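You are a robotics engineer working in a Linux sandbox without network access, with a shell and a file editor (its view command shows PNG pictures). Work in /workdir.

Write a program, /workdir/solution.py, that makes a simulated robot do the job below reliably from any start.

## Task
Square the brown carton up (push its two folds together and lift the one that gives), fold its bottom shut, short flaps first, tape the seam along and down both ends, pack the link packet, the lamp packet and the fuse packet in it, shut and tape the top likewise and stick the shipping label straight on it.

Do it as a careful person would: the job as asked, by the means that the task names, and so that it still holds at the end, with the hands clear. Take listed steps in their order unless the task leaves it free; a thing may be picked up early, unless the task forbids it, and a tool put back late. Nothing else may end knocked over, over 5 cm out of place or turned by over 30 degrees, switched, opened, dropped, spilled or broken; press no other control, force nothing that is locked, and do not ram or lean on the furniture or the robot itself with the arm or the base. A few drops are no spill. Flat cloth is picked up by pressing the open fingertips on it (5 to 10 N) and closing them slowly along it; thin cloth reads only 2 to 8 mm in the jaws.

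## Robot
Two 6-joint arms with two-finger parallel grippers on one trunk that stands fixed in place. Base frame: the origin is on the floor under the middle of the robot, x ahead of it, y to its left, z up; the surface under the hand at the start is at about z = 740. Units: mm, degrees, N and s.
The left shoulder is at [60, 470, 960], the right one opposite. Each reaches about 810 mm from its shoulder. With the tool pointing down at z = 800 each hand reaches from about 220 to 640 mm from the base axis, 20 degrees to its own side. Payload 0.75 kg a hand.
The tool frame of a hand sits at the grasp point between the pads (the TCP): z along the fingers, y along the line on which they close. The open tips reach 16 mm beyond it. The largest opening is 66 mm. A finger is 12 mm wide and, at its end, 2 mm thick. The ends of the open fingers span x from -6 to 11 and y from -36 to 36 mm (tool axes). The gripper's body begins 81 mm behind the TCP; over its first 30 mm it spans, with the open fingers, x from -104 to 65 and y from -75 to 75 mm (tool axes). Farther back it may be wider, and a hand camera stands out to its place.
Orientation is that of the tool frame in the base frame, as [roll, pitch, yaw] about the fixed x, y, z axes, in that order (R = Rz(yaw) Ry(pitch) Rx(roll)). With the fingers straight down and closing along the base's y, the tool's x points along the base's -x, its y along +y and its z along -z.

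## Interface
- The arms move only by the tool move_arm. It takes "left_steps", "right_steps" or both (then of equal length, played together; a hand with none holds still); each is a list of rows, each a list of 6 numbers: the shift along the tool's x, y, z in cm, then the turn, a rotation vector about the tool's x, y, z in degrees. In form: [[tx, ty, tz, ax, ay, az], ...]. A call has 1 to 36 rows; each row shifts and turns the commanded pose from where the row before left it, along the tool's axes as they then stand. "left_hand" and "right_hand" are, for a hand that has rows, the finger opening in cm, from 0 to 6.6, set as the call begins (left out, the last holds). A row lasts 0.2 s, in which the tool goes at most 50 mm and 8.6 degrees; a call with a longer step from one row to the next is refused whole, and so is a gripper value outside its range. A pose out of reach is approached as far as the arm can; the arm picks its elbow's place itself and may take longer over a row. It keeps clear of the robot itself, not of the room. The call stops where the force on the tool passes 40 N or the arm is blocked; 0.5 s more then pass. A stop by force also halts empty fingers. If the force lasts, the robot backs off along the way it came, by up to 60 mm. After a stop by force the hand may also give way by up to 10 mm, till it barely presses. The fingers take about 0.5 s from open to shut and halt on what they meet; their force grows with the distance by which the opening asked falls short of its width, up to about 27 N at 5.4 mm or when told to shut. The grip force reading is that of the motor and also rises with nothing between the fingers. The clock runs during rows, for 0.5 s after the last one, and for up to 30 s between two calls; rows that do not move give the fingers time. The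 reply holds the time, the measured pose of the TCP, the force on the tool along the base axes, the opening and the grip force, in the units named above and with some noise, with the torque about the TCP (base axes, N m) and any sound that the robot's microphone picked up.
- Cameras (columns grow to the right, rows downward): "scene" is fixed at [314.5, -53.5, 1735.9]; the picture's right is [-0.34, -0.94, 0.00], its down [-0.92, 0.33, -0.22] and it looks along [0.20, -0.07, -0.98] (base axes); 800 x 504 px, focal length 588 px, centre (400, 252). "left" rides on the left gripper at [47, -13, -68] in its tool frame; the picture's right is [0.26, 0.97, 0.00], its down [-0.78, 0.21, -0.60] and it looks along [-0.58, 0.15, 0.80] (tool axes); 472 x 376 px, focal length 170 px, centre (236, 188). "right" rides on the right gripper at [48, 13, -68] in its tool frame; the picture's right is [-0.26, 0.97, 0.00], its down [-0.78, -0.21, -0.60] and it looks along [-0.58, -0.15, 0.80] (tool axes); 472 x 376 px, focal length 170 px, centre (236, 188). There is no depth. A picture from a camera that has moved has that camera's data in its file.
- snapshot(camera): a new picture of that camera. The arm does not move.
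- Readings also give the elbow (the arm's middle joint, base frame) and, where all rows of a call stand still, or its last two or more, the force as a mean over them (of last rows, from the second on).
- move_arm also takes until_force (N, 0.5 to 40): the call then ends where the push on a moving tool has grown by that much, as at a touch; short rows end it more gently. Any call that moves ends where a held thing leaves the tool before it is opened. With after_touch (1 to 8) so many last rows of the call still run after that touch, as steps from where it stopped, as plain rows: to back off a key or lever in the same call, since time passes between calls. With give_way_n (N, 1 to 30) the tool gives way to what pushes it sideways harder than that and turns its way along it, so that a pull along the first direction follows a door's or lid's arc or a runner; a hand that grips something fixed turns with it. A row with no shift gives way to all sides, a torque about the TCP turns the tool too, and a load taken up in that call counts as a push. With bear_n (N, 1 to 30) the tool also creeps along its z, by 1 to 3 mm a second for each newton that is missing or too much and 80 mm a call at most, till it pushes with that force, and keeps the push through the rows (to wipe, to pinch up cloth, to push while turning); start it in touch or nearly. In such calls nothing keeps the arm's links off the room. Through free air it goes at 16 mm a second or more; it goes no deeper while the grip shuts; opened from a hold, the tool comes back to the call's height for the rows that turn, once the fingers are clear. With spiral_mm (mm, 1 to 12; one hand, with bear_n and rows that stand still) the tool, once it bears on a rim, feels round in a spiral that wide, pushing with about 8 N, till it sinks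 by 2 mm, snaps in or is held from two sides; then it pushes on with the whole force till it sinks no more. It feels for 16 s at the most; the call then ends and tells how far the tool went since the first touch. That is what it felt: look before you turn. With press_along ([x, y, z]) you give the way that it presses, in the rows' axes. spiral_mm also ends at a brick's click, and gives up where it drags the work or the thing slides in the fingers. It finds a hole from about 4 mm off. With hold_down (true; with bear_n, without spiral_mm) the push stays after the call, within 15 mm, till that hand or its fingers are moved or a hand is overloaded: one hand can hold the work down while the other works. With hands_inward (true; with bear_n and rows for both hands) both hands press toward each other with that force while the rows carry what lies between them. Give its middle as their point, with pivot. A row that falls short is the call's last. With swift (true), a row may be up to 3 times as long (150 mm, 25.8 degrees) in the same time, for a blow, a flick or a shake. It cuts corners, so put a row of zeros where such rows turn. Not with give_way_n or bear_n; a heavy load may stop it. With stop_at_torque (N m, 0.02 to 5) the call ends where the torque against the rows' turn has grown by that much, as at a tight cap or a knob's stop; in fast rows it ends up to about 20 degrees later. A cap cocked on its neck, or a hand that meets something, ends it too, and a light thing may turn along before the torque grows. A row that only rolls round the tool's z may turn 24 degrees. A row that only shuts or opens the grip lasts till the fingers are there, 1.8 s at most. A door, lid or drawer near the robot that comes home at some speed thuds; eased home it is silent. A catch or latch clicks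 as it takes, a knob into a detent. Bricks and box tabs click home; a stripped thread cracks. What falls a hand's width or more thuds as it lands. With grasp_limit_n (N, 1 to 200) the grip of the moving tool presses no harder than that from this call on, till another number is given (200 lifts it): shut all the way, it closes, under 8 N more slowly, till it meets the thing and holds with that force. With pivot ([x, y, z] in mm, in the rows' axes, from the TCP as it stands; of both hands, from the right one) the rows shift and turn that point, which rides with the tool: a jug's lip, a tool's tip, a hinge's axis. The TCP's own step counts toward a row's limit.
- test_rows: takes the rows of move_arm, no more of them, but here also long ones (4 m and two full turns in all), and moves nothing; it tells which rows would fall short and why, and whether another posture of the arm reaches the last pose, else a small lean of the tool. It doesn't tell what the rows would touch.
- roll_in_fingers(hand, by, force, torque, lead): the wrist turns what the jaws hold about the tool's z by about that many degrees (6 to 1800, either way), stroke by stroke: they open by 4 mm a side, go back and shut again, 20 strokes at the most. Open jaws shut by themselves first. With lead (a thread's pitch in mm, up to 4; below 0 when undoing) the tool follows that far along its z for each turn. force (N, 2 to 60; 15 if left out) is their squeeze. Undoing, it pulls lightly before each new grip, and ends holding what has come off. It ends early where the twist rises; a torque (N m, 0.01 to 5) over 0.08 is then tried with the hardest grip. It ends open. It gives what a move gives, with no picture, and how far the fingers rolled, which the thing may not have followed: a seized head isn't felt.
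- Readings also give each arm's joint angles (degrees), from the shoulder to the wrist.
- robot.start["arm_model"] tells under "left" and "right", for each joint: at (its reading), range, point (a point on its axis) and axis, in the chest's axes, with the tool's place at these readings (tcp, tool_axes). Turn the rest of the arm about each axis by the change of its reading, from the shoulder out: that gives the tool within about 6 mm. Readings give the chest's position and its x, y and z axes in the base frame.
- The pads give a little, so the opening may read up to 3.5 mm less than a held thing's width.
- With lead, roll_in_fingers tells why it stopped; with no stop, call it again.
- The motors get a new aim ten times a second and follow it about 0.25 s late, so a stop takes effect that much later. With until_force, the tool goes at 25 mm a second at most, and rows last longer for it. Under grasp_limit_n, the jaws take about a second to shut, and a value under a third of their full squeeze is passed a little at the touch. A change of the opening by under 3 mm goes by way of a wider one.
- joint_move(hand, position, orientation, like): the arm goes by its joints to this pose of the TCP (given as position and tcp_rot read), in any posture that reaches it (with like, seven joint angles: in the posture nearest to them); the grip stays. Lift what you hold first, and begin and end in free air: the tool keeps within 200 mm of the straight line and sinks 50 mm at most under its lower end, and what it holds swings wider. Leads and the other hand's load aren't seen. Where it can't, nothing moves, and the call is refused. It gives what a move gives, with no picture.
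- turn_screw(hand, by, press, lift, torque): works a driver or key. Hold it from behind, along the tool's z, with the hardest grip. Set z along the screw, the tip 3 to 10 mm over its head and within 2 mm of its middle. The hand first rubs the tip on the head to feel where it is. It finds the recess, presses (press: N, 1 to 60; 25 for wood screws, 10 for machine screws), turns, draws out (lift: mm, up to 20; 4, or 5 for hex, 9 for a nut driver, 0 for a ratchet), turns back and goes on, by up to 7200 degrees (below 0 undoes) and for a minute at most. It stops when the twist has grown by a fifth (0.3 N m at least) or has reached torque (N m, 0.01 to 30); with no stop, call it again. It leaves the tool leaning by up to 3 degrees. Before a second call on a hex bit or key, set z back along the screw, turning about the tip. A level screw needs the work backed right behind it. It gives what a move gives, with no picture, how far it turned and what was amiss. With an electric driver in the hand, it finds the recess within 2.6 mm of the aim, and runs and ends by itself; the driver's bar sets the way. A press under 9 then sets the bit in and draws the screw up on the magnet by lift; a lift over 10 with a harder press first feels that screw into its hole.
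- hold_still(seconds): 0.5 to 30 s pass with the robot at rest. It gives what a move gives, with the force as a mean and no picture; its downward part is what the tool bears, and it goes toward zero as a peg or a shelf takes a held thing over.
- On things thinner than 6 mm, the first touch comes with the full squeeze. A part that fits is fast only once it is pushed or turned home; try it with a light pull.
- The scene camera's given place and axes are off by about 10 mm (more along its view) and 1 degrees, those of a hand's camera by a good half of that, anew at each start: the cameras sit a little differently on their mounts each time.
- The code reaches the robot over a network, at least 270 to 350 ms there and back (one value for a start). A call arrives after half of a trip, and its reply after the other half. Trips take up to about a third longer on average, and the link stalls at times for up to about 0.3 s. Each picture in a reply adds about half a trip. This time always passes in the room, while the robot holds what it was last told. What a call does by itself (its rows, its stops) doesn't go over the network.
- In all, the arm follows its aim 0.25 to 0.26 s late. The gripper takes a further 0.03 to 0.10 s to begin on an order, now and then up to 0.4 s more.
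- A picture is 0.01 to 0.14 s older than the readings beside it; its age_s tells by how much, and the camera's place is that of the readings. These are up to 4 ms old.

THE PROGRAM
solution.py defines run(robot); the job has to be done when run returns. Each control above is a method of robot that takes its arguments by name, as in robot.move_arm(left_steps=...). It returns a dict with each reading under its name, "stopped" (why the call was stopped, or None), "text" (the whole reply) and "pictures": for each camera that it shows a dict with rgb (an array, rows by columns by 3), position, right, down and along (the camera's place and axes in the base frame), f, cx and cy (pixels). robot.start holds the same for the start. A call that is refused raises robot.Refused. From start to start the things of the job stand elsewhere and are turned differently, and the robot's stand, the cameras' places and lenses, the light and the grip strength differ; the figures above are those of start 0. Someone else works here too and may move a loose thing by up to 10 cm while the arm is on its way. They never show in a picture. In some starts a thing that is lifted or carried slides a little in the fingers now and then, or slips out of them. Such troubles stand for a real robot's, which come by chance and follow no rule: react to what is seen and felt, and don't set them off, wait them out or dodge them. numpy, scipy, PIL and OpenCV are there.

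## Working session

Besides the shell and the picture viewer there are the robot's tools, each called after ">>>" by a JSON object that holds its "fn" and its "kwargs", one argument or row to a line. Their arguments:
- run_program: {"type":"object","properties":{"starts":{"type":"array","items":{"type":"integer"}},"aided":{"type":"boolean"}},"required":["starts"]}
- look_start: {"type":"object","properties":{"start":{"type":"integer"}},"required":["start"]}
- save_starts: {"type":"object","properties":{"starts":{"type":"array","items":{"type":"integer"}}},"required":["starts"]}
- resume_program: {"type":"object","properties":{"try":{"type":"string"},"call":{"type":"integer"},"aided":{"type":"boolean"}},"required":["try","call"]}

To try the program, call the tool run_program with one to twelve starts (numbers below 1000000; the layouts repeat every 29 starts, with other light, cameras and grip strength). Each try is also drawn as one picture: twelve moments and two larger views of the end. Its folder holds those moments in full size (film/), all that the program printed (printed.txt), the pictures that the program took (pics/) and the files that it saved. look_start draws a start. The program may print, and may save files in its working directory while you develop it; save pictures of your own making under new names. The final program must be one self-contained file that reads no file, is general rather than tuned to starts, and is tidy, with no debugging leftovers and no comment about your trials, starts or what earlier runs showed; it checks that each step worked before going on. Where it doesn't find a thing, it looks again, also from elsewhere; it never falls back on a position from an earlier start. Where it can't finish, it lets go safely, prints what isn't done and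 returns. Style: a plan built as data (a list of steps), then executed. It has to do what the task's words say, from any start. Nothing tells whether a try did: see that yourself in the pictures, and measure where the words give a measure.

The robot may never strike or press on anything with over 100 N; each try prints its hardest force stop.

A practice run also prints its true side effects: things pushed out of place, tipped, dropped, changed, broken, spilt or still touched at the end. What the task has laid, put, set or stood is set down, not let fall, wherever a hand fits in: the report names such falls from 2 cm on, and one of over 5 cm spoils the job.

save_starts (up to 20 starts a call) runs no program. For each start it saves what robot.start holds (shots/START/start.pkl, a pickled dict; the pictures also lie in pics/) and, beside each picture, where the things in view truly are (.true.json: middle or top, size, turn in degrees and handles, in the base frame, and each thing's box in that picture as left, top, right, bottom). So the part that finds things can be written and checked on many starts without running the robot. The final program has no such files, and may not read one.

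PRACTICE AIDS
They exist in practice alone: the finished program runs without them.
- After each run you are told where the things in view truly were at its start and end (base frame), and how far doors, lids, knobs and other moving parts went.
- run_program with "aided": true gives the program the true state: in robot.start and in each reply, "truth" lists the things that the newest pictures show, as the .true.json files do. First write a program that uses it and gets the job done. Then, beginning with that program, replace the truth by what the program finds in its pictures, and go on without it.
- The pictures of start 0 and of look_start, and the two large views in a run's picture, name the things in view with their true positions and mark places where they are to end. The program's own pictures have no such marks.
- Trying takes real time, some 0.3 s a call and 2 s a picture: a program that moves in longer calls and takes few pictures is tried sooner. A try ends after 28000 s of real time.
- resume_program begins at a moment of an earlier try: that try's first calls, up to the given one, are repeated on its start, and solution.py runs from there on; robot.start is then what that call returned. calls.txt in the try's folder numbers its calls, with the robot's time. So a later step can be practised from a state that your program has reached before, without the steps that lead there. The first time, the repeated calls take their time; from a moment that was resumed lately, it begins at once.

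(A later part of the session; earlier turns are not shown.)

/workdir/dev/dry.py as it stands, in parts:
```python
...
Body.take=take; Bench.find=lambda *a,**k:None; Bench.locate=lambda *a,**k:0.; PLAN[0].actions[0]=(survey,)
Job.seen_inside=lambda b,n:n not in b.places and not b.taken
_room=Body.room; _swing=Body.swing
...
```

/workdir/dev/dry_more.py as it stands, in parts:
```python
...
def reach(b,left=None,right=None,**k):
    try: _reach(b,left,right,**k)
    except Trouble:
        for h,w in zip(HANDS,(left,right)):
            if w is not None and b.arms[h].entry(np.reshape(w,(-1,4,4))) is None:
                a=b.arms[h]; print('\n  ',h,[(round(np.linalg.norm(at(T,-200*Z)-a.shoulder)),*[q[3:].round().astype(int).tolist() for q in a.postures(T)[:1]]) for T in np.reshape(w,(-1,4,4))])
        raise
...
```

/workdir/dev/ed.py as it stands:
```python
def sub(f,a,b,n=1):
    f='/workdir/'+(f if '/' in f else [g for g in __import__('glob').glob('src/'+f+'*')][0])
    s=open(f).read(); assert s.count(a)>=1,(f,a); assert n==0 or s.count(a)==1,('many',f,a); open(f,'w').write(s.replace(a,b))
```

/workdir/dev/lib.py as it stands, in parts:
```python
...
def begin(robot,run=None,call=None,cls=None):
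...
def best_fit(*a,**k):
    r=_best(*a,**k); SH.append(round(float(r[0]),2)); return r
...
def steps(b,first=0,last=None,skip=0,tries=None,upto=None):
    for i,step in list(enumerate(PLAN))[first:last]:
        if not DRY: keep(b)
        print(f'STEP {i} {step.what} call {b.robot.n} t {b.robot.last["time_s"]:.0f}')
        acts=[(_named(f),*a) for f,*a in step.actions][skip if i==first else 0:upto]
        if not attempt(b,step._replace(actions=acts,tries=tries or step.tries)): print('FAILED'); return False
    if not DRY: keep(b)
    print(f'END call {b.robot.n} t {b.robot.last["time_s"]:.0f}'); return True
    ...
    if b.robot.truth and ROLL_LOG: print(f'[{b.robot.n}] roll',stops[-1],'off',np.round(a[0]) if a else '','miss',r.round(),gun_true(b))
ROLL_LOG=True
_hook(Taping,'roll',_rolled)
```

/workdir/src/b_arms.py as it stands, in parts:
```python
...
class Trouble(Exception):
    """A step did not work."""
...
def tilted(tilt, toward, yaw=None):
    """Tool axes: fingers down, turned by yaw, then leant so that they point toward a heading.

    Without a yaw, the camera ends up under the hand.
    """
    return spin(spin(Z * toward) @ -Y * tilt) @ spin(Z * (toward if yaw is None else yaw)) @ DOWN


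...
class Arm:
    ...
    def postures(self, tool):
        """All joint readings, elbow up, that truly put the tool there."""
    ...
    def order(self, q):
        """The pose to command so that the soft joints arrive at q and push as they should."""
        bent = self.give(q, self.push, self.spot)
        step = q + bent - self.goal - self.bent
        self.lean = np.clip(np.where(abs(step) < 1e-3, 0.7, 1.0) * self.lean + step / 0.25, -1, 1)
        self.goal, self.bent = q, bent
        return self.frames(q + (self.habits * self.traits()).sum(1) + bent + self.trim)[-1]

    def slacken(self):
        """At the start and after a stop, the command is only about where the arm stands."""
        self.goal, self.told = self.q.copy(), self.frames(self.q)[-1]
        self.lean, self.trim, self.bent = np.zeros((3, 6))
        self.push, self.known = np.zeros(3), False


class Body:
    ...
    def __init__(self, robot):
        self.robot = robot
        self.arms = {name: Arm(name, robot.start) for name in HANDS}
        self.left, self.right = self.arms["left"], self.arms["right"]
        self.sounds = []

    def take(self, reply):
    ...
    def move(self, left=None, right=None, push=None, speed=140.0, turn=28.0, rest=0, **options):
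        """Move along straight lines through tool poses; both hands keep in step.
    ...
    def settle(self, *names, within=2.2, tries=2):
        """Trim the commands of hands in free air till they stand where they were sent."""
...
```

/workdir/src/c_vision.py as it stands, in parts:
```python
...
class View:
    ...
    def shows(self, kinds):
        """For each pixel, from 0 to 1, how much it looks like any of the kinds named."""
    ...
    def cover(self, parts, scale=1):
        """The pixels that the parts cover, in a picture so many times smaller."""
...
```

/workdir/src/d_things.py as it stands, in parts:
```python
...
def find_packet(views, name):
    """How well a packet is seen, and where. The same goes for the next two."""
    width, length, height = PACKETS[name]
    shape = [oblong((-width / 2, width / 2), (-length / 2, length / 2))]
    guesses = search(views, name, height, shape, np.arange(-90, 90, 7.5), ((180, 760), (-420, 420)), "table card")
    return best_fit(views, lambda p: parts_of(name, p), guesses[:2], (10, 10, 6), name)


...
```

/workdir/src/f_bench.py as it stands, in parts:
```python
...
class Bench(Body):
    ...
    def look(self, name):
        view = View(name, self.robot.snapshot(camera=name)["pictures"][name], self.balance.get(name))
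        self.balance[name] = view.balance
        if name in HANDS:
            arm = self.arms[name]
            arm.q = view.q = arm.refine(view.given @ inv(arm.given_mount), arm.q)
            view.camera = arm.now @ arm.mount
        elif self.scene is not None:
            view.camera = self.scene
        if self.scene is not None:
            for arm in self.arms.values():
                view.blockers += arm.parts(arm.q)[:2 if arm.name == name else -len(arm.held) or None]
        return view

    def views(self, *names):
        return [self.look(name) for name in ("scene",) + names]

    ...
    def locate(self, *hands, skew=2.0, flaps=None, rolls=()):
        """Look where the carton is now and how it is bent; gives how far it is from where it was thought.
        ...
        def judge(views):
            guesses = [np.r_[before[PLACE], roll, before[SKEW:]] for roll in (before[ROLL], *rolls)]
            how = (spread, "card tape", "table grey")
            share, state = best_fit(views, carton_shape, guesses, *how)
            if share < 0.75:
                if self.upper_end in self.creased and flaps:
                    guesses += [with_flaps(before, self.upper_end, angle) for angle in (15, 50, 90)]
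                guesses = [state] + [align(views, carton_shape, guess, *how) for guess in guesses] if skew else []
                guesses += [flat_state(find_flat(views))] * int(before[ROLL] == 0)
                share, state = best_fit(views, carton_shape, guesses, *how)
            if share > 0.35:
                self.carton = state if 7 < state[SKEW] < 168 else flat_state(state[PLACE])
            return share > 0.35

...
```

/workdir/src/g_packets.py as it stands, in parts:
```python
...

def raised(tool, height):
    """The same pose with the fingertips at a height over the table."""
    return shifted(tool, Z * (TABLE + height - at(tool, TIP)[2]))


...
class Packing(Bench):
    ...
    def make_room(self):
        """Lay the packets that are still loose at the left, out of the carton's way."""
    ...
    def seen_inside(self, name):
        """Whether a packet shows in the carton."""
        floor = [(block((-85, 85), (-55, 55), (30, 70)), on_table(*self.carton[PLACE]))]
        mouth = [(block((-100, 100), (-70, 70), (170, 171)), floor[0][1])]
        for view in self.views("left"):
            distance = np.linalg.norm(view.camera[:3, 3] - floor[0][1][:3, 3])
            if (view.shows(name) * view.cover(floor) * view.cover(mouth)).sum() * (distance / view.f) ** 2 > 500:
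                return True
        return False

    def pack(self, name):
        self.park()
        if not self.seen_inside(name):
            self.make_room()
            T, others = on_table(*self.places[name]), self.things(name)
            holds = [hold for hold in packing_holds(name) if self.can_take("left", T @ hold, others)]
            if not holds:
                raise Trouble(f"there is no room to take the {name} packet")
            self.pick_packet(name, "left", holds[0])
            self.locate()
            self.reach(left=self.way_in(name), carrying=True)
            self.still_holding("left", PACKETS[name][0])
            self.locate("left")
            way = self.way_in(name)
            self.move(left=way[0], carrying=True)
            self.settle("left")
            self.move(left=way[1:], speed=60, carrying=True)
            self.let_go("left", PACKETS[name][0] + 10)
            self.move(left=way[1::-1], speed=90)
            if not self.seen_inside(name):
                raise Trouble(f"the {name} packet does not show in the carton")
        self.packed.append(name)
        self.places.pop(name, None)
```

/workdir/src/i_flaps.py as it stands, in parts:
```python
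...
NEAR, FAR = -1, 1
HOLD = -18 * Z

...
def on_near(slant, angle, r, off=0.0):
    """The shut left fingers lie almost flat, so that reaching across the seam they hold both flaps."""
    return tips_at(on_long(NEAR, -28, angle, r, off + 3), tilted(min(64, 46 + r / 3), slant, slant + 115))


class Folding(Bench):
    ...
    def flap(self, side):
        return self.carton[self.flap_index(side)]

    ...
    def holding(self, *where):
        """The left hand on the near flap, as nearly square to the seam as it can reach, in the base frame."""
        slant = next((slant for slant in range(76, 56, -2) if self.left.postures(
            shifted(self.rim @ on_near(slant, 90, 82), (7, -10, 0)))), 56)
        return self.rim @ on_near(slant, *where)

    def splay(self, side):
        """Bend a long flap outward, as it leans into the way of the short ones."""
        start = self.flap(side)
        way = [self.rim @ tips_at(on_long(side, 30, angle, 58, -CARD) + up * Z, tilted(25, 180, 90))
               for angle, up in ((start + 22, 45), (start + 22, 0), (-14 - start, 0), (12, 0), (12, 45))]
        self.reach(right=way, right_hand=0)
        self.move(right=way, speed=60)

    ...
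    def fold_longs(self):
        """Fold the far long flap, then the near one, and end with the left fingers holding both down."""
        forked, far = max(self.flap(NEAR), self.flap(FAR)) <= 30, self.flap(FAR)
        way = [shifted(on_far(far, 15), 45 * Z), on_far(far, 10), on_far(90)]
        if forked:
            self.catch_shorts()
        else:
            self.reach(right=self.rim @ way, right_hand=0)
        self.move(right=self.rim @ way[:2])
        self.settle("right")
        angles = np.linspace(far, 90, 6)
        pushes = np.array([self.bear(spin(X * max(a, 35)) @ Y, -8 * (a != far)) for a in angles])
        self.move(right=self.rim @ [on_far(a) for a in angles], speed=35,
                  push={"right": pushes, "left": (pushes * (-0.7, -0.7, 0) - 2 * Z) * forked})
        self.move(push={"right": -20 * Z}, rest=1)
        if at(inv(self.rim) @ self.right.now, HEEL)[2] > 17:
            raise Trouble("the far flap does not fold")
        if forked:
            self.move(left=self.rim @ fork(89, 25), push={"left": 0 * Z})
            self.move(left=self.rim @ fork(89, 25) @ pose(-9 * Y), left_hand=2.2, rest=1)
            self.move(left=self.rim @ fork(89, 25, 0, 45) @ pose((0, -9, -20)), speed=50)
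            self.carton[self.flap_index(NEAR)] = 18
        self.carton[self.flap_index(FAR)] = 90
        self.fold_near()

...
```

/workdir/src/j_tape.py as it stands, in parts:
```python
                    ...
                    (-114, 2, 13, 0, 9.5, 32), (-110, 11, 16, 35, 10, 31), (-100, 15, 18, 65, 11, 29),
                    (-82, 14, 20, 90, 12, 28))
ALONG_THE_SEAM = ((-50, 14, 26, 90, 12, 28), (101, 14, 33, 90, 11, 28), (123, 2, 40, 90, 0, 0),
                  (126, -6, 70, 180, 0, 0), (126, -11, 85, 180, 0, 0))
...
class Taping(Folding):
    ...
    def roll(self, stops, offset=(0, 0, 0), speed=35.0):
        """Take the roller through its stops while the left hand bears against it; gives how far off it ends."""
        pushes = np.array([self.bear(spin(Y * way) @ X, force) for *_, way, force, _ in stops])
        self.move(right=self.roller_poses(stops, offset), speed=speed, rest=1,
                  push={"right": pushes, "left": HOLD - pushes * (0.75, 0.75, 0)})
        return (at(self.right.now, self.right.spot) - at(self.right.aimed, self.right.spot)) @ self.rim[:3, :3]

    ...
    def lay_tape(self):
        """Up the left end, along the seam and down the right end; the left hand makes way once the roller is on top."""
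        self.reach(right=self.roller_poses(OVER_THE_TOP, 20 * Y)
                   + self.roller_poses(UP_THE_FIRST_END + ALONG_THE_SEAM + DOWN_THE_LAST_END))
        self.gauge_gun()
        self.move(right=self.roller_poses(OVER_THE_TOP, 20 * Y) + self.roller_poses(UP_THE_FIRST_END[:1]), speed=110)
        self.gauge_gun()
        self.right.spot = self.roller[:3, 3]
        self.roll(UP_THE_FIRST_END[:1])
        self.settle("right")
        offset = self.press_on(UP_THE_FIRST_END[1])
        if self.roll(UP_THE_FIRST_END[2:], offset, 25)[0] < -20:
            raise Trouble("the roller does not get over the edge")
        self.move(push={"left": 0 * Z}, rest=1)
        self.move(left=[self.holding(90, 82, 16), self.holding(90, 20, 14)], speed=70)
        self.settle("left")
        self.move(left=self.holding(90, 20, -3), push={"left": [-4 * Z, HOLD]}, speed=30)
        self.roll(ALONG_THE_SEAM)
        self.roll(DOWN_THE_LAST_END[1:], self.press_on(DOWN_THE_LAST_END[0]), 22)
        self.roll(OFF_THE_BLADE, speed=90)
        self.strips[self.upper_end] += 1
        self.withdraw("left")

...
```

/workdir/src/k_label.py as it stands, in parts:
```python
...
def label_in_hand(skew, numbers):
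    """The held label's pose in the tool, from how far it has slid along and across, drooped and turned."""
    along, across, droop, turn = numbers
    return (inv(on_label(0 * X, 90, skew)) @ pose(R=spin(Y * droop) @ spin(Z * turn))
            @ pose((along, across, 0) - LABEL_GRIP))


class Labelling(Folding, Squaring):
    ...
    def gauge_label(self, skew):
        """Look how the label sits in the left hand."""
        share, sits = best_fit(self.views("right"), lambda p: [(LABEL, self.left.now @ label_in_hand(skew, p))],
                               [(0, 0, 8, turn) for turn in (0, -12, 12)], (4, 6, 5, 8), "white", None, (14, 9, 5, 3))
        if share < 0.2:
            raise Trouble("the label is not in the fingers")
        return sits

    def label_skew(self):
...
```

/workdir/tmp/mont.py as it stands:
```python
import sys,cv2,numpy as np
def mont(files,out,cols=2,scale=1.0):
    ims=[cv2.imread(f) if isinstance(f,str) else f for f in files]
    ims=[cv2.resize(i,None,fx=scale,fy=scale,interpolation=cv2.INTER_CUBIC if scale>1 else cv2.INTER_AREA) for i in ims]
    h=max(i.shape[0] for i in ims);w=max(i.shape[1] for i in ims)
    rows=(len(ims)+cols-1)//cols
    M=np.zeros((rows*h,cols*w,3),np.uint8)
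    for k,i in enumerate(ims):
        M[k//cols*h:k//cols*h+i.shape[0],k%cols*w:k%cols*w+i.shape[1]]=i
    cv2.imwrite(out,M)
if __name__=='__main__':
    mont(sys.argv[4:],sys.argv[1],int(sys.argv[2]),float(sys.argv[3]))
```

```bash
cd /workdir; cat > tmp/e1.py <<'E'
import sys; sys.path.insert(0,'dev')
from ed import sub
# anchor
sub('b','''        self.lean = np.clip(np.where(abs(step) < 1e-3, 0.7, 1.0) * self.lean + step / 0.25, -1, 1)
''','''        self.anchored &= abs(q - self.goal).max() < 0.01
        self.lean = np.clip(np.where(abs(step) < 1e-3, 0.7, 1.0) * self.lean + step / 0.25, -1, 1) * (not self.anchored)
''')
sub('b','''    def slacken(self):''','''    def anchor(self):
        """Aim at where the hand now rests, so that it pushes just as it is told till it is sent elsewhere."""
        if self.postures(self.now):
            self.goal, self.trim, self.anchored = self.q.copy(), np.zeros(6), True

    def slacken(self):''')
sub('b','self.push, self.known = np.zeros(3), False','self.push, self.known, self.anchored = np.zeros(3), False, False')
sub('b','''        self.sounds = []
''','')
sub('b','''        self.sounds += re.findall(r"\\w+", str(reply.get("heard") or ""))
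''','')
# blockers, flap clamp
sub('f','[:2 if arm.name == name else -len(arm.held) or None]','[:2 if arm.name == name else None]')
sub('f','''            if share > 0.35:
                self.carton''','''            if share > 0.35:
                state[SKEW + 1:] = np.minimum(state[SKEW + 1:], 90)
                self.carton''')
sub('k','''        share, sits = best_fit(self.views("right"), lambda p: [(LABEL, self.left.now @ label_in_hand(skew, p))],''','''        self.left.held = []
        share, sits = best_fit(self.views("right"), lambda p: [(LABEL, self.left.now @ label_in_hand(skew, p))],''')
sub('k','''            raise Trouble("the label is not in the fingers")
''','''            raise Trouble("the label is not in the fingers")
        self.left.held = [(LABEL, label_in_hand(skew, sits))]
''')
# packets
sub('g','''            if (view.shows(name) * view.cover(floor) * view.cover(mouth)).sum() * (distance / view.f) ** 2 > 500:
                return True
        return False
''','''            seen = view.shows(name) * (view.tone[..., 2] > DARKEST[name])
            if (seen * view.cover(floor) * view.cover(mouth)).sum() * (distance / view.f) ** 2 > 500:
                return True
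        return False

    def seen_outside(self, name):
        share, place = find_packet(self.views("left"), name)
        return share > 0.3 and np.linalg.norm((place - self.carton[PLACE])[:2]) > 110
''')
sub('g','''        if not self.seen_inside(name):
            self.make_room()''','''        if self.seen_outside(name) or not self.seen_inside(name):
            self.make_room()''')
sub('g','''

def raised(''','''DARKEST = {"link": -1.7, "lamp": -0.85, "fuse": -0.85}     # darker than this, shaded card has a packet's colour


def raised(''')
# flaps
sub('i','HOLD = -18 * Z','HOLD = -25 * Z')
sub('i','tilted(min(64, 46 + r / 3), slant, slant + 115)','tilted(np.interp(r, (20, 55), (44, 64)), slant, slant + 115)')
sub('i','''        forked, far = max(self.flap(NEAR), self.flap(FAR)) <= 30, self.flap(FAR)
''','''        if min(self.flap(NEAR), self.flap(FAR)) > 80:
            self.reach(left=[self.holding(90, 82, 30), self.holding(90, 82)], left_hand=0)
            self.hold_flaps(82)
            return
        forked, far = max(self.flap(NEAR), self.flap(FAR)) <= 30, self.flap(FAR)
''')
sub('i','''        self.settle("left")
        self.move(left=self.holding(90, 82), push={"left": -8 * Z}, speed=30, rest=1)
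        self.move(push={"left": HOLD, "right": 0 * Z})
''','''        self.hold_flaps(82)
        self.move(push={"right": 0 * Z})
''')
sub('i','''    def splay(self, side):''','''    def hold_flaps(self, r):
        """Set the left fingers down on the shut flaps, r from the near hinge, and bear on them."""
        self.settle("left")
        self.move(left=self.holding(90, r, -2), push={"left": -8 * Z}, speed=30, rest=2)
        self.left.anchor()
        self.move(push={"left": HOLD})

    def splay(self, side):''')
# tape
sub('j','''"left": HOLD - pushes * (0.75, 0.75, 0)})''','''"left": HOLD - pushes[0] * (0.65, 0.65, 0)})''')
sub('j','''        self.move(left=[self.holding(90, 82, 16), self.holding(90, 20, 14)], speed=70)
        self.settle("left")
        self.move(left=self.holding(90, 20, -3), push={"left": [-4 * Z, HOLD]}, speed=30)
''','''        self.move(left=[self.holding(90, 82, 22), self.holding(90, 20, 18)], speed=70)
        self.hold_flaps(20)
        self.locate(skew=0)
''')
sub('j','(-82, 14, 20, 90, 12, 28))','(-82, 14, 20, 90, 13, 28))')
sub('j','((-50, 14, 26, 90, 12, 28), (101, 14, 33, 90, 11, 28)','((-50, 14, 26, 90, 13, 28), (101, 14, 33, 90, 12, 28)')
E
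python tmp/e1.py; sed -i '/b.sounds/d' dev/dry.py; grep -n "sounds" -r src dev/lib.py dev/dry*.py; sed -i 's/^Job.seen_inside=/Job.seen_outside=lambda b,n:n in b.places; Job.seen_inside=/' dev/dry.py; cat dev/dry_more.py | head -50; V=1 python dev/dry.py 20 0 5 9 2>&1 | cut -c1-250
```

```text
_entry=Arm.entry; _reach=Body.reach
def reach(b,left=None,right=None,**k):
    try: _reach(b,left,right,**k)
    except Trouble:
        for h,w in zip(HANDS,(left,right)):
            if w is not None and b.arms[h].entry(np.reshape(w,(-1,4,4))) is None:
                a=b.arms[h]; print('\n  ',h,[(round(np.linalg.norm(at(T,-200*Z)-a.shoulder)),*[q[3:].round().astype(int).tolist() for q in a.postures(T)[:1]]) for T in np.reshape(w,(-1,4,4))])
        raise
Body.reach=reach
_onward=Arm.onward
def onward(a,q,T,*m):
    try: return _onward(a,q,T,*m)
    except Trouble:
        if sys._getframe(1).f_code.co_name=='move': print('\n  from',q,a.postures(T),round(np.linalg.norm(at(T,-200*Z)-a.shoulder)))
        raise
Arm.onward=onward

def gg(b): b.roller=pose(at(gun_in_hand((1,5,0,0)),(143,-51,29))); return 0
Job.gauge_gun=gg; Job.gauge_label=lambda b,s:(0,0,0,0); Bench.views=lambda *a:[0]; lib.tape_seen=lambda v,p,a:np.ones(3,bool); lib.fit=lambda *a:(1,(0,0,0))
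_play=Body.play; WORST={}
def play(b,track,**k):
    f=sys._getframe(1)
    while f.f_code.co_name in('move','stay','grip','roll','settle'): f=f.f_back
    if f.f_code.co_name!='swing' and os.environ.get('V'):
        w=f'{f.f_code.co_name}:{f.f_lineno}'; n=len(next(iter(track.values())))
        for i in list(range(0,n,3))+[n-1]:
            Q={h:track[h][i][0] if h in track else a.goal for h,a in b.arms.items()}; P={h:a.parts(Q[h]) for h,a in b.arms.items()}
            vals={'arms':min(clearance(P['left'],P['right']),clearance(P['right'],P['left']))-15}
            for h in track:
                a=b.arms[h]; vals[h[0]+'reach']=588-np.linalg.norm(a.frames(Q[h])[4][:3,3]-a.shoulder); vals[h[0]+'q5']=abs(Q[h][4])-10
                vals[h[0]+'things']=clearance(P[h][2:9],b.things('carton')+placed(FURNITURE,np.eye(4)))-3
                C=carton_model(b.carton)[1]
                if f.f_code.co_name in('pack','stick_label','peel_label','pick_packet','check_tape','lay_tape'): vals[h[0]+'carton']=min(clearance(P[h][2:9],C),clearance(C,P[h][2:9]))-3
            for key,v in vals.items():
                if v<0: WORST[w,key]=min(WORST.get((w,key),0),v)
    return _play(b,track,**k)
Body.play=play
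def report():
    if WORST: print('    '+', '.join(f'{w} {k} {v:.0f}' for (w,k),v in WORST.items()))
    WORST.clear()
0 [298.5 274.6   0.1]   link l 0 [553. 225.   0.]   fuse l 0 [321. 225.   0.]   lamp r 50 [393. 145.   0.]   lamp l 0 [393. 225.   0.]
  from [ 76.9  61.9  25.  133.3 -68.1   2.2] [] 605
 FAIL shut and tape its bottom the left hand cannot reach [ 332. -156.  942.] ['lay_tape:139', 'move:366', 'onward:12']
5 [200.4 277.2  -0.5]   lamp l 0 [246. 227.  -1.]   fuse r 38 [318. 186.  -1.]   fuse l 20 [326. 226.  -1.]   link r 24 [245. 107. 179.]   link l 0 [398. 225.  -1.]
  from [ 82.2  55.9  26.7 139.2 -80.6   3.9] [] 604
   route stick_label:80 32 -5
 ok 270 calls 752 s cpu 9 [[300.0, -165.0], [385.0, -160.0], [355.0, -178.0], [347.0, -5.0]]
    push_folds:129 lthings -0, push_folds:132 lthings -0, overbend:149 lthings -0, catch_shorts:107 lreach -2, fold_longs:126 lreach -2, fold_near:152 lreach -4, hold_flaps:57 lreach -12, hold_flaps:59 lreach -9, lay_tape:130 arms -1, lay_tape:130 rr
9 [244.9 324.5  -0.2]   lamp l 0 [267. 274.  -0.]
  from [ 82.2  55.9  26.8 139.2 -80.6   4. ] [] 604
   route stick_label:80 32 -9
 ok 231 calls 658 s cpu 8 [[350.0, -160.0], [385.0, -160.0], [355.0, -178.0], [355.0, -5.0]]
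    push_folds:129 lthings -0, push_folds:132 lthings -0, overbend:149 lthings -0, lay_tape:130 rreach -3, g:141 rreach -3, g:141 arms -22, lay_tape:138 arms -21, lay_tape:139 arms -21, lay_tape:139 lreach -13, hold_flaps:57 lreach -12, hold_flaps:59
```

```bash
cd /workdir; cat > tmp/e1.py <<'E'
import sys; sys.path.insert(0,'dev')
from ed import sub
sub('i','def on_near(slant, angle, r, off=0.0):','def on_near(slant, tilt, angle, r, off=0.0):')
sub('i','tilted(np.interp(r, (20, 55), (44, 64)), slant, slant + 115)','tilted(tilt, slant, slant + 115)')
sub('i','def holding(self, *where):','def holding(self, angle, r, off=0.0):')
sub('i','on_near(slant, 90, 82)','on_near(slant, 64, 90, 82)')
sub('i','''        return self.rim @ on_near(slant, *where)''','''        return self.rim @ on_near(slant, np.interp(r, (20, 55), (49 - 4 * self.upper_end, 64)), angle, r, off)''')
sub('j','[self.holding(90, 82, 22), self.holding(90, 20, 18)]','[self.holding(90, 82, 18), self.holding(90, 20, 15)]')
E
python tmp/e1.py; V=1 python dev/dry.py 20 0 5 9 2>&1 | sed 's/push_folds.*overbend:149 lthings -0,//' | cut -c1-450
```

```text
0 [298.5 274.6   0.1]   link l 0 [553. 225.   0.]   fuse l 0 [321. 225.   0.]   lamp r 50 [393. 145.   0.]   lamp l 0 [393. 225.   0.]   route stick_label:80 32 -7
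 ok 260 calls 724 s cpu 8 [[365.0, -160.0], [389.0, -160.0], [381.0, -192.0], [359.0, -5.0]]
     catch_shorts:107 lreach -2, fold_longs:126 lreach -2, fold_near:152 lreach -4, hold_flaps:57 lreach -5, hold_flaps:59 lreach -3, lay_tape:130 arms -6, lay_tape:130 rreach -9, g:141 arms -23, g:141 lreach -3, g:141 rreach -7, lay_tape:138 arms -22, lay_tape:138 lreach -2, lay_tape:139 arms -22, lay_tape:139 lreach -6, withdraw:426 lreach -3, withdraw:432 lreach -8
5 [200.4 277.2  -0.5]   lamp l 0 [246. 227.  -1.]   fuse r 38 [318. 186.  -1.]   fuse l 20 [326. 226.  -1.]   link r 24 [245. 107. 179.]   link l 0 [398. 225.  -1.]   route stick_label:80 32 -5
 ok 270 calls 753 s cpu 9 [[300.0, -165.0], [385.0, -160.0], [355.0, -178.0], [347.0, -5.0]]
     lay_tape:130 rreach -3, g:141 rreach -3, g:141 arms -22, lay_tape:138 arms -21, lay_tape:139 arms -23, withdraw:432 lreach -4, carry:200 lthings -13, carry:202 lthings -13, carry:204 lthings -13, carry:205 lthings -13, lay_tape:130 arms -0
9 [244.9 324.5  -0.2]   lamp l 0 [267. 274.  -0.]   route stick_label:80 32 -9
 ok 231 calls 658 s cpu 8 [[350.0, -160.0], [385.0, -160.0], [355.0, -178.0], [355.0, -5.0]]
     lay_tape:130 rreach -3, g:141 rreach -3, g:141 arms -22, lay_tape:138 arms -21, lay_tape:139 arms -23, withdraw:432 lreach -4, carry:205 lthings -1, lay_tape:130 arms -0
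```

```bash
cd /workdir; cat > solution.py <<'E'
import sys; sys.path.insert(0,'/workdir/dev')
from lib import *
def run(robot):
    b=begin(robot); steps(b,tries=3)
E
sed -i 's/^ROLL_LOG=True/ROLL_LOG=True/' dev/lib.py
(for i in $(seq 1 40); do sleep 90; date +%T; top -bn1 | sed -n '3p;8,11p' | cut -c1-90; done > tmp/top.txt 2>&1 &)
```

```text
(no output)
```

>>> {"fn": "run_program", "kwargs": {
  "starts": [1,2,3,5,8,9],
  "aided": true
}}

```text
start 1: the program ran to its end; ended at 461 s after 245 calls; force stops 0; side effects: none; picture: runs/055_start1/film.png
truly, at the start (base frame, mm): brown carton middle [376.0, -131.0, 742.0], turned -86.0 degrees; link packet middle [467.0, 31.0, 757.0], turned 99.0 degrees; brown carton inside top [334.0, -134.0, 813.0], turned -86.0 degrees; lamp packet middle [474.0, 145.0, 759.0], turned 129.0 degrees; fuse packet middle [298.0, 165.0, 755.0], turned 112.0 degrees; shipping label middle [573.0, 90.0, 815.0], turned -90.0 degrees; brown carton left bottom flap middle [294.0, -107.0, 748.0], turned to 0.0 degrees (shut 90.0, open 0.0); brown carton left wall middle [373.0, -101.0, 748.0], turned to 2.0 degrees (shut 90.0, open 0.0); brown carton front bottom flap middle [292.0, -137.0, 742.0], turned to 0.0 degrees (shut 90.0, open 0.0); brown carton left top flap middle [453.0, -95.0, 748.0], turned to 0.0 degrees (shut 90.0, open 0.0); brown carton back bottom flap middle [302.0, -276.0, 751.0], turned to 0.0 degrees (shut 90.0, open 0.0); brown carton front top flap middle [459.0, -125.0, 742.0], turned to 0.0 degrees (shut 90.0, open 0.0); brown carton back wall middle [386.0, -270.0, 751.0], turned to 178.0 degrees (shut 90.0, open 0.0); label feeder middle [606.0, 90.0, 777.0], turned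 -90.0 degrees; brown carton back top flap middle [469.0, -264.0, 751.0], turned to 0.0 degrees (shut 90.0, open 0.0)
truly, at the end (base frame, mm): brown carton middle [348.0, -78.0, 844.0], turned -100.0 degrees; link packet middle [267.0, 276.0, 757.0], turned -180.0 degrees; lamp packet middle [347.0, 276.0, 759.0], turned 180.0 degrees; fuse packet middle [428.0, 276.0, 755.0], turned 180.0 degrees; shipping label middle [573.0, 90.0, 815.0], turned -90.0 degrees; red tape gun middle [464.0, -506.0, 769.0], turned 10.0 degrees; brown carton back wall middle [323.0, -220.0, 843.0], turned to 90.1 degrees (shut 90.0, open 0.0); brown carton back bottom flap middle [407.0, -229.0, 844.0], turned to 8.1 degrees (shut 90.0, open 0.0); brown carton back top flap middle [241.0, -204.0, 843.0], turned to 1.3 degrees (shut 90.0, open 0.0); brown carton right wall middle [336.0, -149.0, 945.0], turned to 89.9 degrees (shut 90.0, open 0.0); brown carton right bottom flap middle [392.0, -159.0, 912.0], turned to 69.2 degrees (shut 90.0, open 0.0); brown carton right top flap middle [257.0, -135.0, 945.0], turned to 0.3 degrees (shut 90.0, open 0.0)
truly, parts that move: brown carton left bottom flap turns from 90 (shut) to 0 (open) degrees: 0 at the start, 0 to 112 on the way, 70.6 at the end; brown carton left wall turns from 90 (shut) to 0 (open) degrees: 2 at the start, 2 to 135.1 on the way, 89.9 at the end; brown carton front bottom flap turns from 90 (shut) to 0 (open) degrees: 0 at the start, -1.8 to 37.4 on the way, -1.8 at the end; brown carton left top flap turns from 90 (shut) to 0 (open) degrees: 0 at the start, 0 to 1 on the way, 1 at the end; brown carton back bottom flap turns from 90 (shut) to 0 (open) degrees: 0 at the start, -1.1 to 24.6 on the way, 8.1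 at the end; brown carton front top flap turns from 90 (shut) to 0 (open) degrees: 0 at the start, -0.9 to 1.4 on the way, 1.2 at the end; brown carton back wall turns from 90 (shut) to 0 (open) degrees: 178 at the start, 45 to 178 on the way, 90.1 at the end; brown carton back top flap turns from 90 (shut) to 0 (open) degrees: 0 at the start, -5.3 to 3.2 on the way, 1.3 at the end

start 2: the program ran to its end; ended at 1028 s after 553 calls; force stops 1, the hardest at 40 N; side effects: none; picture: runs/055_start2/film.png
truly, at the start (base frame, mm): brown carton middle [381.0, -176.0, 742.0], turned -93.0 degrees; link packet middle [387.0, 40.0, 757.0], turned 49.0 degrees; brown carton inside top [339.0, -173.0, 813.0], turned -93.0 degrees; lamp packet middle [432.0, 204.0, 759.0], turned 15.0 degrees; fuse packet middle [330.0, 230.0, 755.0], turned 26.0 degrees; shipping label middle [570.0, 143.0, 815.0], turned -88.0 degrees; brown carton left wall middle [383.0, -146.0, 748.0], turned to 2.0 degrees (shut 90.0, open 0.0); brown carton back wall middle [373.0, -316.0, 751.0], turned to 178.0 degrees (shut 90.0, open 0.0); brown carton front bottom flap middle [298.0, -171.0, 742.0], turned to 0.0 degrees (shut 90.0, open 0.0); brown carton left bottom flap middle [303.0, -141.0, 748.0], turned to 0.0 degrees (shut 90.0, open 0.0); brown carton back bottom flap middle [289.0, -310.0, 751.0], turned to 0.0 degrees (shut 90.0, open 0.0); brown carton left top flap middle [463.0, -151.0, 748.0], turned to 0.0 degrees (shut 90.0, open 0.0); brown carton front top flap middle [465.0, -181.0, 742.0], turned to 0.0 degrees (shut 90.0, open 0.0); brown carton back top flap middle [456.0, -321.0, 751.0], turned to 0.0 degrees (shut 90.0, open 0.0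); red tape gun middle [481.0, -518.0, 769.0], turned 19.0 degrees; carton leaflet middle [769.0, -270.0, 873.0], turned -88.0 degrees
truly, at the end (base frame, mm): brown carton middle [407.0, -197.0, 790.0], turned -97.0 degrees; shipping label middle [302.0, -179.0, 840.0], turned 173.0 degrees; red tape gun middle [493.0, -513.0, 769.0], turned 20.0 degrees; brown carton right wall middle [322.0, -290.0, 790.0], turned to 89.3 degrees (shut 90.0, open 0.0); brown carton right top flap middle [326.0, -254.0, 834.0], turned to 89.9 degrees (shut 90.0, open 0.0); brown carton front top flap middle [371.0, -193.0, 838.0], turned to 90.2 degrees (shut 90.0, open 0.0); brown carton back top flap middle [299.0, -185.0, 838.0], turned to 90.2 degrees (shut 90.0, open 0.0); label feeder middle [603.0, 144.0, 777.0], turned -88.0 degrees; brown carton back wall middle [264.0, -180.0, 790.0], turned to 90.7 degrees (shut 90.0, open 0.0)
truly, parts that move: brown carton left wall turns from 90 (shut) to 0 (open) degrees: 2 at the start, 2 to 135.1 on the way, 89.3 at the end; brown carton back wall turns from 90 (shut) to 0 (open) degrees: 178 at the start, 45 to 178 on the way, 90.7 at the end; brown carton front bottom flap turns from 90 (shut) to 0 (open) degrees: 0 at the start, 0 to 90.3 on the way, 90 at the end; brown carton left bottom flap turns from 90 (shut) to 0 (open) degrees: 0 at the start, 0 to 108.8 on the way, 89.7 at the end; brown carton back bottom flap turns from 90 (shut) to 0 (open) degrees: 0 at the start, -1 to 90.3 on the way, 90 at the end; brown carton left top flap turns from 90 (shut) to 0 (open) degrees: 0 at the start, 0 to 102.7 on the way, 89.9 at the end; brown carton front top flap turns from 90 (shut) to 0 (open) degrees: 0 at the start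, -0.6 to 90.4 on the way, 90.2 at the end; brown carton back top flap turns from 90 (shut) to 0 (open) degrees: 0 at the start, -1.3 to 90.3 on the way, 90.2 at the end

start 3: the program ran to its end; ended at 188 s after 94 calls; force stops 0; side effects: none; picture: runs/055_start3/film.png
truly, at the start (base frame, mm): link packet middle [482.0, 71.0, 757.0], turned 67.0 degrees; brown carton inside top [514.0, -161.0, 813.0], turned -102.0 degrees; lamp packet middle [592.0, 225.0, 759.0], turned -55.0 degrees; fuse packet middle [441.0, 210.0, 755.0], turned 119.0 degrees; shipping label middle [609.0, 62.0, 815.0], turned -98.0 degrees; brown carton back bottom flap middle [444.0, -289.0, 751.0], turned to 0.0 degrees (shut 90.0, open 0.0); brown carton front bottom flap middle [473.0, -152.0, 742.0], turned to 0.0 degrees (shut 90.0, open 0.0); brown carton left bottom flap middle [483.0, -124.0, 748.0], turned to 0.0 degrees (shut 90.0, open 0.0); label feeder middle [641.0, 58.0, 777.0], turned -98.0 degrees; brown carton back wall middle [526.0, -307.0, 751.0], turned to 178.0 degrees (shut 90.0, open 0.0); brown carton left wall middle [561.0, -140.0, 748.0], turned to 2.0 degrees (shut 90.0, open 0.0)
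truly, at the end (base frame, mm): brown carton middle [555.0, -170.0, 742.0], turned -102.0 degrees; link packet middle [482.0, 71.0, 757.0], turned 67.0 degrees; brown carton inside top [514.0, -161.0, 813.0], turned -102.0 degrees; lamp packet middle [551.0, 204.0, 759.0], turned 1.0 degrees; fuse packet middle [390.0, 223.0, 755.0], turned -90.0 degrees; shipping label middle [609.0, 62.0, 815.0], turned -98.0 degrees; red tape gun middle [585.0, -550.0, 769.0], turned 15.0 degrees; brown carton right bottom flap middle [441.0, -319.0, 744.0], turned to -0.0 degrees (shut 90.0, open 0.0); brown carton back bottom flap middle [444.0, -289.0, 751.0], turned to 0.0 degrees (shut 90.0, open 0.0); brown carton back wall middle [526.0, -307.0, 751.0], turned to 178.0 degrees (shut 90.0, open 0.0); brown carton back top flap middle [607.0, -324.0, 751.0], turned to 0.0 degrees (shut 90.0, open 0.0)
truly, parts that move: brown carton back bottom flap turns from 90 (shut) to 0 (open) degrees: 0 at the start, 0 to 0 on the way, 0 at the end; brown carton front bottom flap turns from 90 (shut) to 0 (open) degrees: 0 at the start, 0 to 0 on the way, 0 at the end; brown carton left bottom flap turns from 90 (shut) to 0 (open) degrees: 0 at the start, 0 to 0 on the way, 0 at the end; brown carton back wall turns from 90 (shut) to 0 (open) degrees: 178 at the start, 178 to 178 on the way, 178 at the end; brown carton left wall turns from 90 (shut) to 0 (open) degrees: 2 at the start, 2 to 2 on the way, 2 at the end; brown carton right bottom flap turns from 90 (shut) to 0 (open) degrees: -0 at the start, -0 to -0 on the way, -0 at the end; brown carton left top flap turns from 90 (shut) to 0 (open) degrees: 0 at the start, 0 to 0 on the way, 0 at the end; brown carton front top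 flap turns from 90 (shut) to 0 (open) degrees: 0 at the start, 0 to 0 on the way, 0 at the end

start 5: the program ran to its end; ended at 513 s after 271 calls; force stops 3, the hardest at 40 N; side effects: none; picture: runs/055_start5/film.png
truly, at the start (base frame, mm): brown carton middle [406.0, -207.0, 742.0], turned -58.0 degrees; link packet middle [562.0, -110.0, 757.0], turned 27.0 degrees; brown carton inside top [370.0, -229.0, 813.0], turned -58.0 degrees; lamp packet middle [302.0, 115.0, 759.0], turned -9.0 degrees; fuse packet middle [438.0, -8.0, 755.0], turned -60.0 degrees; shipping label middle [487.0, 144.0, 815.0], turned -93.0 degrees; brown carton back bottom flap middle [408.0, -370.0, 751.0], turned to 0.0 degrees (shut 90.0, open 0.0); label feeder middle [520.0, 142.0, 777.0], turned -93.0 degrees; brown carton back wall middle [479.0, -327.0, 751.0], turned to 178.0 degrees (shut 90.0, open 0.0); brown carton front bottom flap middle [335.0, -251.0, 742.0], turned to 0.0 degrees (shut 90.0, open 0.0); brown carton left bottom flap middle [322.0, -224.0, 748.0], turned to 0.0 degrees (shut 90.0, open 0.0); brown carton left wall middle [390.0, -182.0, 748.0], turned to 2.0 degrees (shut 90.0, open 0.0); brown carton left top flap middle [458.0, -140.0, 748.0], turned to 0.0 degrees (shut 90.0, open 0.0); brown carton back top flap middle [551.0, -283.0, 751.0], turned to 0.0 degrees (shut 90.0, open 0.0); brown carton front top flap middle [477.0, -163.0, 742.0], turned to 0.0 degrees (shut 90.0, open 0.0); red tape gun middle [450.0, -566.0, 769.0], turned 14.0 degrees
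truly, at the end (base frame, mm): brown carton middle [302.0, -98.0, 742.0], turned -90.0 degrees; link packet middle [395.0, 226.0, 757.0], turned -180.0 degrees; lamp packet middle [242.0, 226.0, 759.0], turned 0.0 degrees; fuse packet middle [318.0, 225.0, 755.0], turned 3.0 degrees; shipping label middle [487.0, 144.0, 815.0], turned -93.0 degrees; red tape gun middle [450.0, -566.0, 769.0], turned 14.0 degrees; brown carton right wall middle [302.0, -235.0, 803.0], turned to 60.0 degrees (shut 90.0, open 0.0); label feeder middle [520.0, 142.0, 777.0], turned -93.0 degrees; brown carton right top flap middle [382.0, -234.0, 803.0], turned to 0.0 degrees (shut 90.0, open 0.0); brown carton right bottom flap middle [222.0, -234.0, 803.0], turned to 0.1 degrees (shut 90.0, open 0.0); brown carton back wall middle [302.0, -168.0, 867.0], turned to 120.0 degrees (shut 90.0, open 0.0); brown carton back top flap middle [386.0, -168.0, 867.0], turned to 0.0 degrees (shut 90.0, open 0.0); brown carton back bottom flap middle [218.0, -168.0, 867.0], turned to 0.0 degrees (shut 90.0, open 0.0)
truly, parts that move: brown carton back bottom flap turns from 90 (shut) to 0 (open) degrees: 0 at the start, 0 to 0 on the way, 0 at the end; brown carton back wall turns from 90 (shut) to 0 (open) degrees: 178 at the start, 56.5 to 178 on the way, 120 at the end; brown carton front bottom flap turns from 90 (shut) to 0 (open) degrees: 0 at the start, -0.1 to 0.3 on the way, 0.3 at the end; brown carton left bottom flap turns from 90 (shut) to 0 (open) degrees: 0 at the start, 0 to 0.6 on the way, 0.3 at the end; brown carton left wall turns from 90 (shut) to 0 (open) degrees: 2 at the start, 2 to 123.5 on the way, 60 at the end; brown carton left top flap turns from 90 (shut) to 0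 (open) degrees: 0 at the start, 0 to 0 on the way, 0 at the end; brown carton back top flap turns from 90 (shut) to 0 (open) degrees: 0 at the start, 0 to 0 on the way, 0 at the end; brown carton front top flap turns from 90 (shut) to 0 (open) degrees: 0 at the start, 0 to 0.1 on the way, 0.1 at the end

start 8: the program ran to its end; ended at 1048 s after 555 calls; force stops 0; side effects: none; picture: runs/055_start8/film.png
truly, at the start (base frame, mm): brown carton middle [470.0, -190.0, 742.0], turned -90.0 degrees; link packet middle [356.0, 18.0, 757.0], turned 134.0 degrees; brown carton inside top [428.0, -190.0, 813.0], turned -90.0 degrees; lamp packet middle [530.0, 101.0, 759.0], turned 161.0 degrees; fuse packet middle [353.0, 155.0, 755.0], turned -119.0 degrees; shipping label middle [623.0, 40.0, 815.0], turned -90.0 degrees; brown carton left bottom flap middle [390.0, -160.0, 748.0], turned to 0.0 degrees (shut 90.0, open 0.0); brown carton front bottom flap middle [386.0, -190.0, 742.0], turned to 0.0 degrees (shut 90.0, open 0.0); brown carton left wall middle [470.0, -160.0, 748.0], turned to 2.0 degrees (shut 90.0, open 0.0); brown carton back bottom flap middle [386.0, -330.0, 751.0], turned to 0.0 degrees (shut 90.0, open 0.0); brown carton back wall middle [470.0, -330.0, 751.0], turned to 178.0 degrees (shut 90.0, open 0.0); brown carton left top flap middle [550.0, -160.0, 748.0], turned to 0.0 degrees (shut 90.0, open 0.0); brown carton front top flap middle [554.0, -190.0, 742.0], turned to 0.0 degrees (shut 90.0, open 0.0); brown carton back top flap middle [554.0, -330.0, 751.0], turned to 0.0 degrees (shut 90.0, open 0.0); label feeder middle [656.0, 40.0, 777.0], turned -90.0 degrees
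truly, at the end (base frame, mm): brown carton middle [441.0, -203.0, 790.0], turned -97.0 degrees; shipping label middle [336.0, -191.0, 840.0], turned 173.0 degrees; red tape gun middle [523.0, -549.0, 769.0], turned 11.0 degrees; brown carton right wall middle [357.0, -297.0, 790.0], turned to 88.4 degrees (shut 90.0, open 0.0); brown carton right top flap middle [360.0, -261.0, 834.0], turned to 89.9 degrees (shut 90.0, open 0.0); brown carton back top flap middle [333.0, -193.0, 838.0], turned to 90.2 degrees (shut 90.0, open 0.0); brown carton front top flap middle [405.0, -198.0, 838.0], turned to 90.1 degrees (shut 90.0, open 0.0); brown carton back wall middle [298.0, -189.0, 790.0], turned to 91.6 degrees (shut 90.0, open 0.0)
truly, parts that move: brown carton left bottom flap turns from 90 (shut) to 0 (open) degrees: 0 at the start, 0 to 114.8 on the way, 89.7 at the end; brown carton front bottom flap turns from 90 (shut) to 0 (open) degrees: 0 at the start, 0 to 90.3 on the way, 89.9 at the end; brown carton left wall turns from 90 (shut) to 0 (open) degrees: 2 at the start, 2 to 135.1 on the way, 88.4 at the end; brown carton back bottom flap turns from 90 (shut) to 0 (open) degrees: 0 at the start, 0 to 90.3 on the way, 90 at the end; brown carton back wall turns from 90 (shut) to 0 (open) degrees: 178 at the start, 45 to 178 on the way, 91.6 at the end; brown carton left top flap turns from 90 (shut) to 0 (open) degrees: 0 at the start, 0 to 112.7 on the way, 89.9 at the end; brown carton front top flap turns from 90 (shut) to 0 (open) degrees: 0 at the start, -0.5 to 90.3 on the way, 90.1 at the end; brown carton back top flap turns from 90 (shut) to 0 (open) degrees: 0 at the start, -1.5 to 90.3 on the way, 90.2 at the end

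start 9: the program ran to its end; ended at 1025 s after 566 calls; force stops 1, the hardest at 40 N; side effects: none; picture: runs/055_start9/film.png
truly, at the start (base frame, mm): brown carton middle [415.0, -190.0, 742.0], turned -20.0 degrees; link packet middle [493.0, 200.0, 757.0], turned 118.0 degrees; brown carton inside top [400.0, -230.0, 813.0], turned -20.0 degrees; lamp packet middle [379.0, 19.0, 759.0], turned 14.0 degrees; fuse packet middle [360.0, 242.0, 755.0], turned 156.0 degrees; shipping label middle [550.0, 69.0, 815.0], turned -117.0 degrees; brown carton left wall middle [386.0, -180.0, 748.0], turned to 2.0 degrees (shut 90.0, open 0.0); brown carton left bottom flap middle [359.0, -255.0, 748.0], turned to 0.0 degrees (shut 90.0, open 0.0); brown carton front bottom flap middle [386.0, -269.0, 742.0], turned to 0.0 degrees (shut 90.0, open 0.0); brown carton left top flap middle [414.0, -105.0, 748.0], turned to 0.0 degrees (shut 90.0, open 0.0); brown carton front top flap middle [444.0, -112.0, 742.0], turned to 0.0 degrees (shut 90.0, open 0.0); brown carton back wall middle [546.0, -239.0, 751.0], turned to 178.0 degrees (shut 90.0, open 0.0); brown carton back bottom flap middle [517.0, -318.0, 751.0], turned to 0.0 degrees (shut 90.0, open 0.0); brown carton back top flap middle [575.0, -160.0, 751.0], turned to 0.0 degrees (shut 90.0, open 0.0); label feeder middle [579.0, 54.0, 777.0], turned -117.0 degrees; red tape gun middle [502.0, -490.0, 769.0], turned 5.0 degrees
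truly, at the end (base frame, mm): brown carton middle [413.0, -190.0, 790.0], turned -97.0 degrees; shipping label middle [306.0, -176.0, 840.0], turned 173.0 degrees; red tape gun middle [515.0, -489.0, 769.0], turned 6.0 degrees; brown carton right wall middle [329.0, -283.0, 790.0], turned to 88.9 degrees (shut 90.0, open 0.0); brown carton right top flap middle [333.0, -248.0, 834.0], turned to 89.9 degrees (shut 90.0, open 0.0); brown carton front top flap middle [378.0, -186.0, 838.0], turned to 89.9 degrees (shut 90.0, open 0.0); brown carton back top flap middle [306.0, -179.0, 838.0], turned to 90.2 degrees (shut 90.0, open 0.0)
truly, parts that move: brown carton left wall turns from 90 (shut) to 0 (open) degrees: 2 at the start, 2 to 135.1 on the way, 88.9 at the end; brown carton left bottom flap turns from 90 (shut) to 0 (open) degrees: 0 at the start, 0 to 111.1 on the way, 89.7 at the end; brown carton front bottom flap turns from 90 (shut) to 0 (open) degrees: 0 at the start, 0 to 90.3 on the way, 90 at the end; brown carton left top flap turns from 90 (shut) to 0 (open) degrees: 0 at the start, 0 to 102.8 on the way, 89.9 at the end; brown carton front top flap turns from 90 (shut) to 0 (open) degrees: 0 at the start, -1.2 to 90.3 on the way, 89.9 at the end; brown carton back wall turns from 90 (shut) to 0 (open) degrees: 178 at the start, 45 to 178 on the way, 91.1 at the end; brown carton back bottom flap turns from 90 (shut) to 0 (open) degrees: 0 at the start, -0.3 to 90.3 on the way, 90 at the end; brown carton back top flap turns from 90 (shut) to 0 (open) degrees: 0 at the start, -1.5 to 90.3 on the way, 90.2 at the end
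```

```bash
cd /workdir; sed -n '13,18p;61,66p' tmp/top.txt; for s in 1 2 3 5 8 9; do echo == $s; grep -E "^Trying|^  at|FAILED|^END|stopped" runs/055_start$s/log.txt | cut -c1-160; done
```

```text
22:34:38
%Cpu(s):  0.0 us,  0.0 sy,  0.0 ni,100.0 id,  0.0 wa,  0.0 hi,  0.0 si,  0.0 st 
    1 root      10 -10   74036  19692   9888 S   0.0   0.5   1:16.75 process_a+
    2 root      20   0       0      0      0 S   0.0   0.0   0:00.01 kthreadd
    3 root      20   0       0      0      0 S   0.0   0.0   0:00.00 pool_work+
    4 root       0 -20       0      0      0 I   0.0   0.0   0:00.00 kworker/R+
22:46:40
%Cpu(s):  0.0 us,  0.0 sy,  0.0 ni,100.0 id,  0.0 wa,  0.0 hi,  0.0 si,  0.0 st 
    1 root      10 -10   69988  16688   9888 S   0.0   0.4   1:19.88 process_a+
    2 root      20   0       0      0      0 S   0.0   0.0   0:00.01 kthreadd
    3 root      20   0       0      0      0 S   0.0   0.0   0:00.00 pool_work+
    4 root       0 -20       0      0      0 I   0.0   0.0   0:00.00 kworker/R+
== 1
  [187] stopped in row 16 (left hand): the held thing left the tool; the commanded pose is now the measured one
  at ['fold_longs:137', 'fold_near:145', 'locate:127'] 199
Trying to shut and tape its bottom: cannot make out the carton.
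  at ['stand:219', 'carry:195', 'reach:341', 'swing:320'] 216
Trying to shut and tape its bottom: a move was stopped: out of reach.
  at ['stand:219', 'carry:200', 'move:366', 'onward:174'] 239
Trying to shut and tape its bottom: the left wrist would have to flip.
FAILED
== 2
  [128] stopped in row 13 (right hand): the force on the tool passed its limit at 40 N (the readings are from after the stop); the commanded pose is now the mea
  at ['square:176', 'overbend:153', 'bend:144', 'move:368'] 128
Trying to square the carton up: a move was stopped: stopped in row 13 (right hand): the force on the tool passed its limit at 40 N (the readings are from after 
  at ['stick_label:80', 'reach:341', 'swing:316'] 515
Trying to stick the label on: there is no free way for the left hand.
END call 553 t 1028
== 3
  at ['make_room:80', 'next_shift:69'] 70
Trying to lay the packets aside: there is no way to move the packets aside.
  at ['make_room:80', 'next_shift:69'] 79
Trying to lay the packets aside: there is no way to move the packets aside.
  at ['make_room:80', 'next_shift:69'] 88
Trying to lay the packets aside: there is no way to move the packets aside.
FAILED
== 5
  at ['make_room:81', 'pick_packet:93'] 42
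Trying to lay the packets aside: the lamp packet has moved.
  [90] stopped in row 5 (left hand): the held thing left the tool; the commanded pose is now the measured one
  at ['make_room:82', 'set_packet:110', 'reach:341', 'swing:320'] 90
Trying to lay the packets aside: a move was stopped: stopped in row 5 (left hand): the held thing left the tool; the commanded pose is now the measured one.
  [229] stopped in row 5 (left hand): the force on the tool passed its limit at 40 N (the readings are from after the stop); the commanded pose is now the measu
  at ['square:176', 'overbend:149', 'move:368', 'play:399'] 229
Trying to square the carton up: a move was stopped: stopped in row 5 (left hand): the force on the tool passed its limit at 40 N (the readings are from after th
  [246] stopped in row 5 (left hand): the force on the tool passed its limit at 40 N (the readings are from after the stop); the commanded pose is now the measu
  at ['square:176', 'overbend:149', 'move:368', 'play:399'] 246
Trying to square the carton up: a move was stopped: stopped in row 5 (left hand): the force on the tool passed its limit at 40 N (the readings are from after th
  [263] stopped in row 5 (left hand): the force on the tool passed its limit at 40 N (the readings are from after the stop); the commanded pose is now the measu
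  at ['square:176', 'overbend:149', 'move:368', 'play:399'] 263
Trying to square the carton up: a move was stopped: stopped in row 5 (left hand): the force on the tool passed its limit at 40 N (the readings are from after th
FAILED
== 8
END call 555 t 1047
== 9
  [89] stopped in row 2 (right hand): the arm was blocked (hand on something outside); the commanded pose is now the measured one
  at ['square:163', 'push_folds:127', 'move:368', 'play:399'] 89
Trying to square the carton up: a move was stopped: stopped in row 2 (right hand): the arm was blocked (hand on something outside); the commanded pose is now th
  [140] stopped in row 13 (right hand): the force on the tool passed its limit at 40 N (the readings are from after the stop); the commanded pose is now the mea
  at ['square:176', 'overbend:153', 'bend:144', 'move:368'] 140
Trying to square the carton up: a move was stopped: stopped in row 13 (right hand): the force on the tool passed its limit at 40 N (the readings are from after 
  at ['stick_label:76', 'peel_label:58', 'reach:341', 'swing:320'] 521
Trying to stick the label on: a move was stopped: out of reach.
END call 566 t 1024
```

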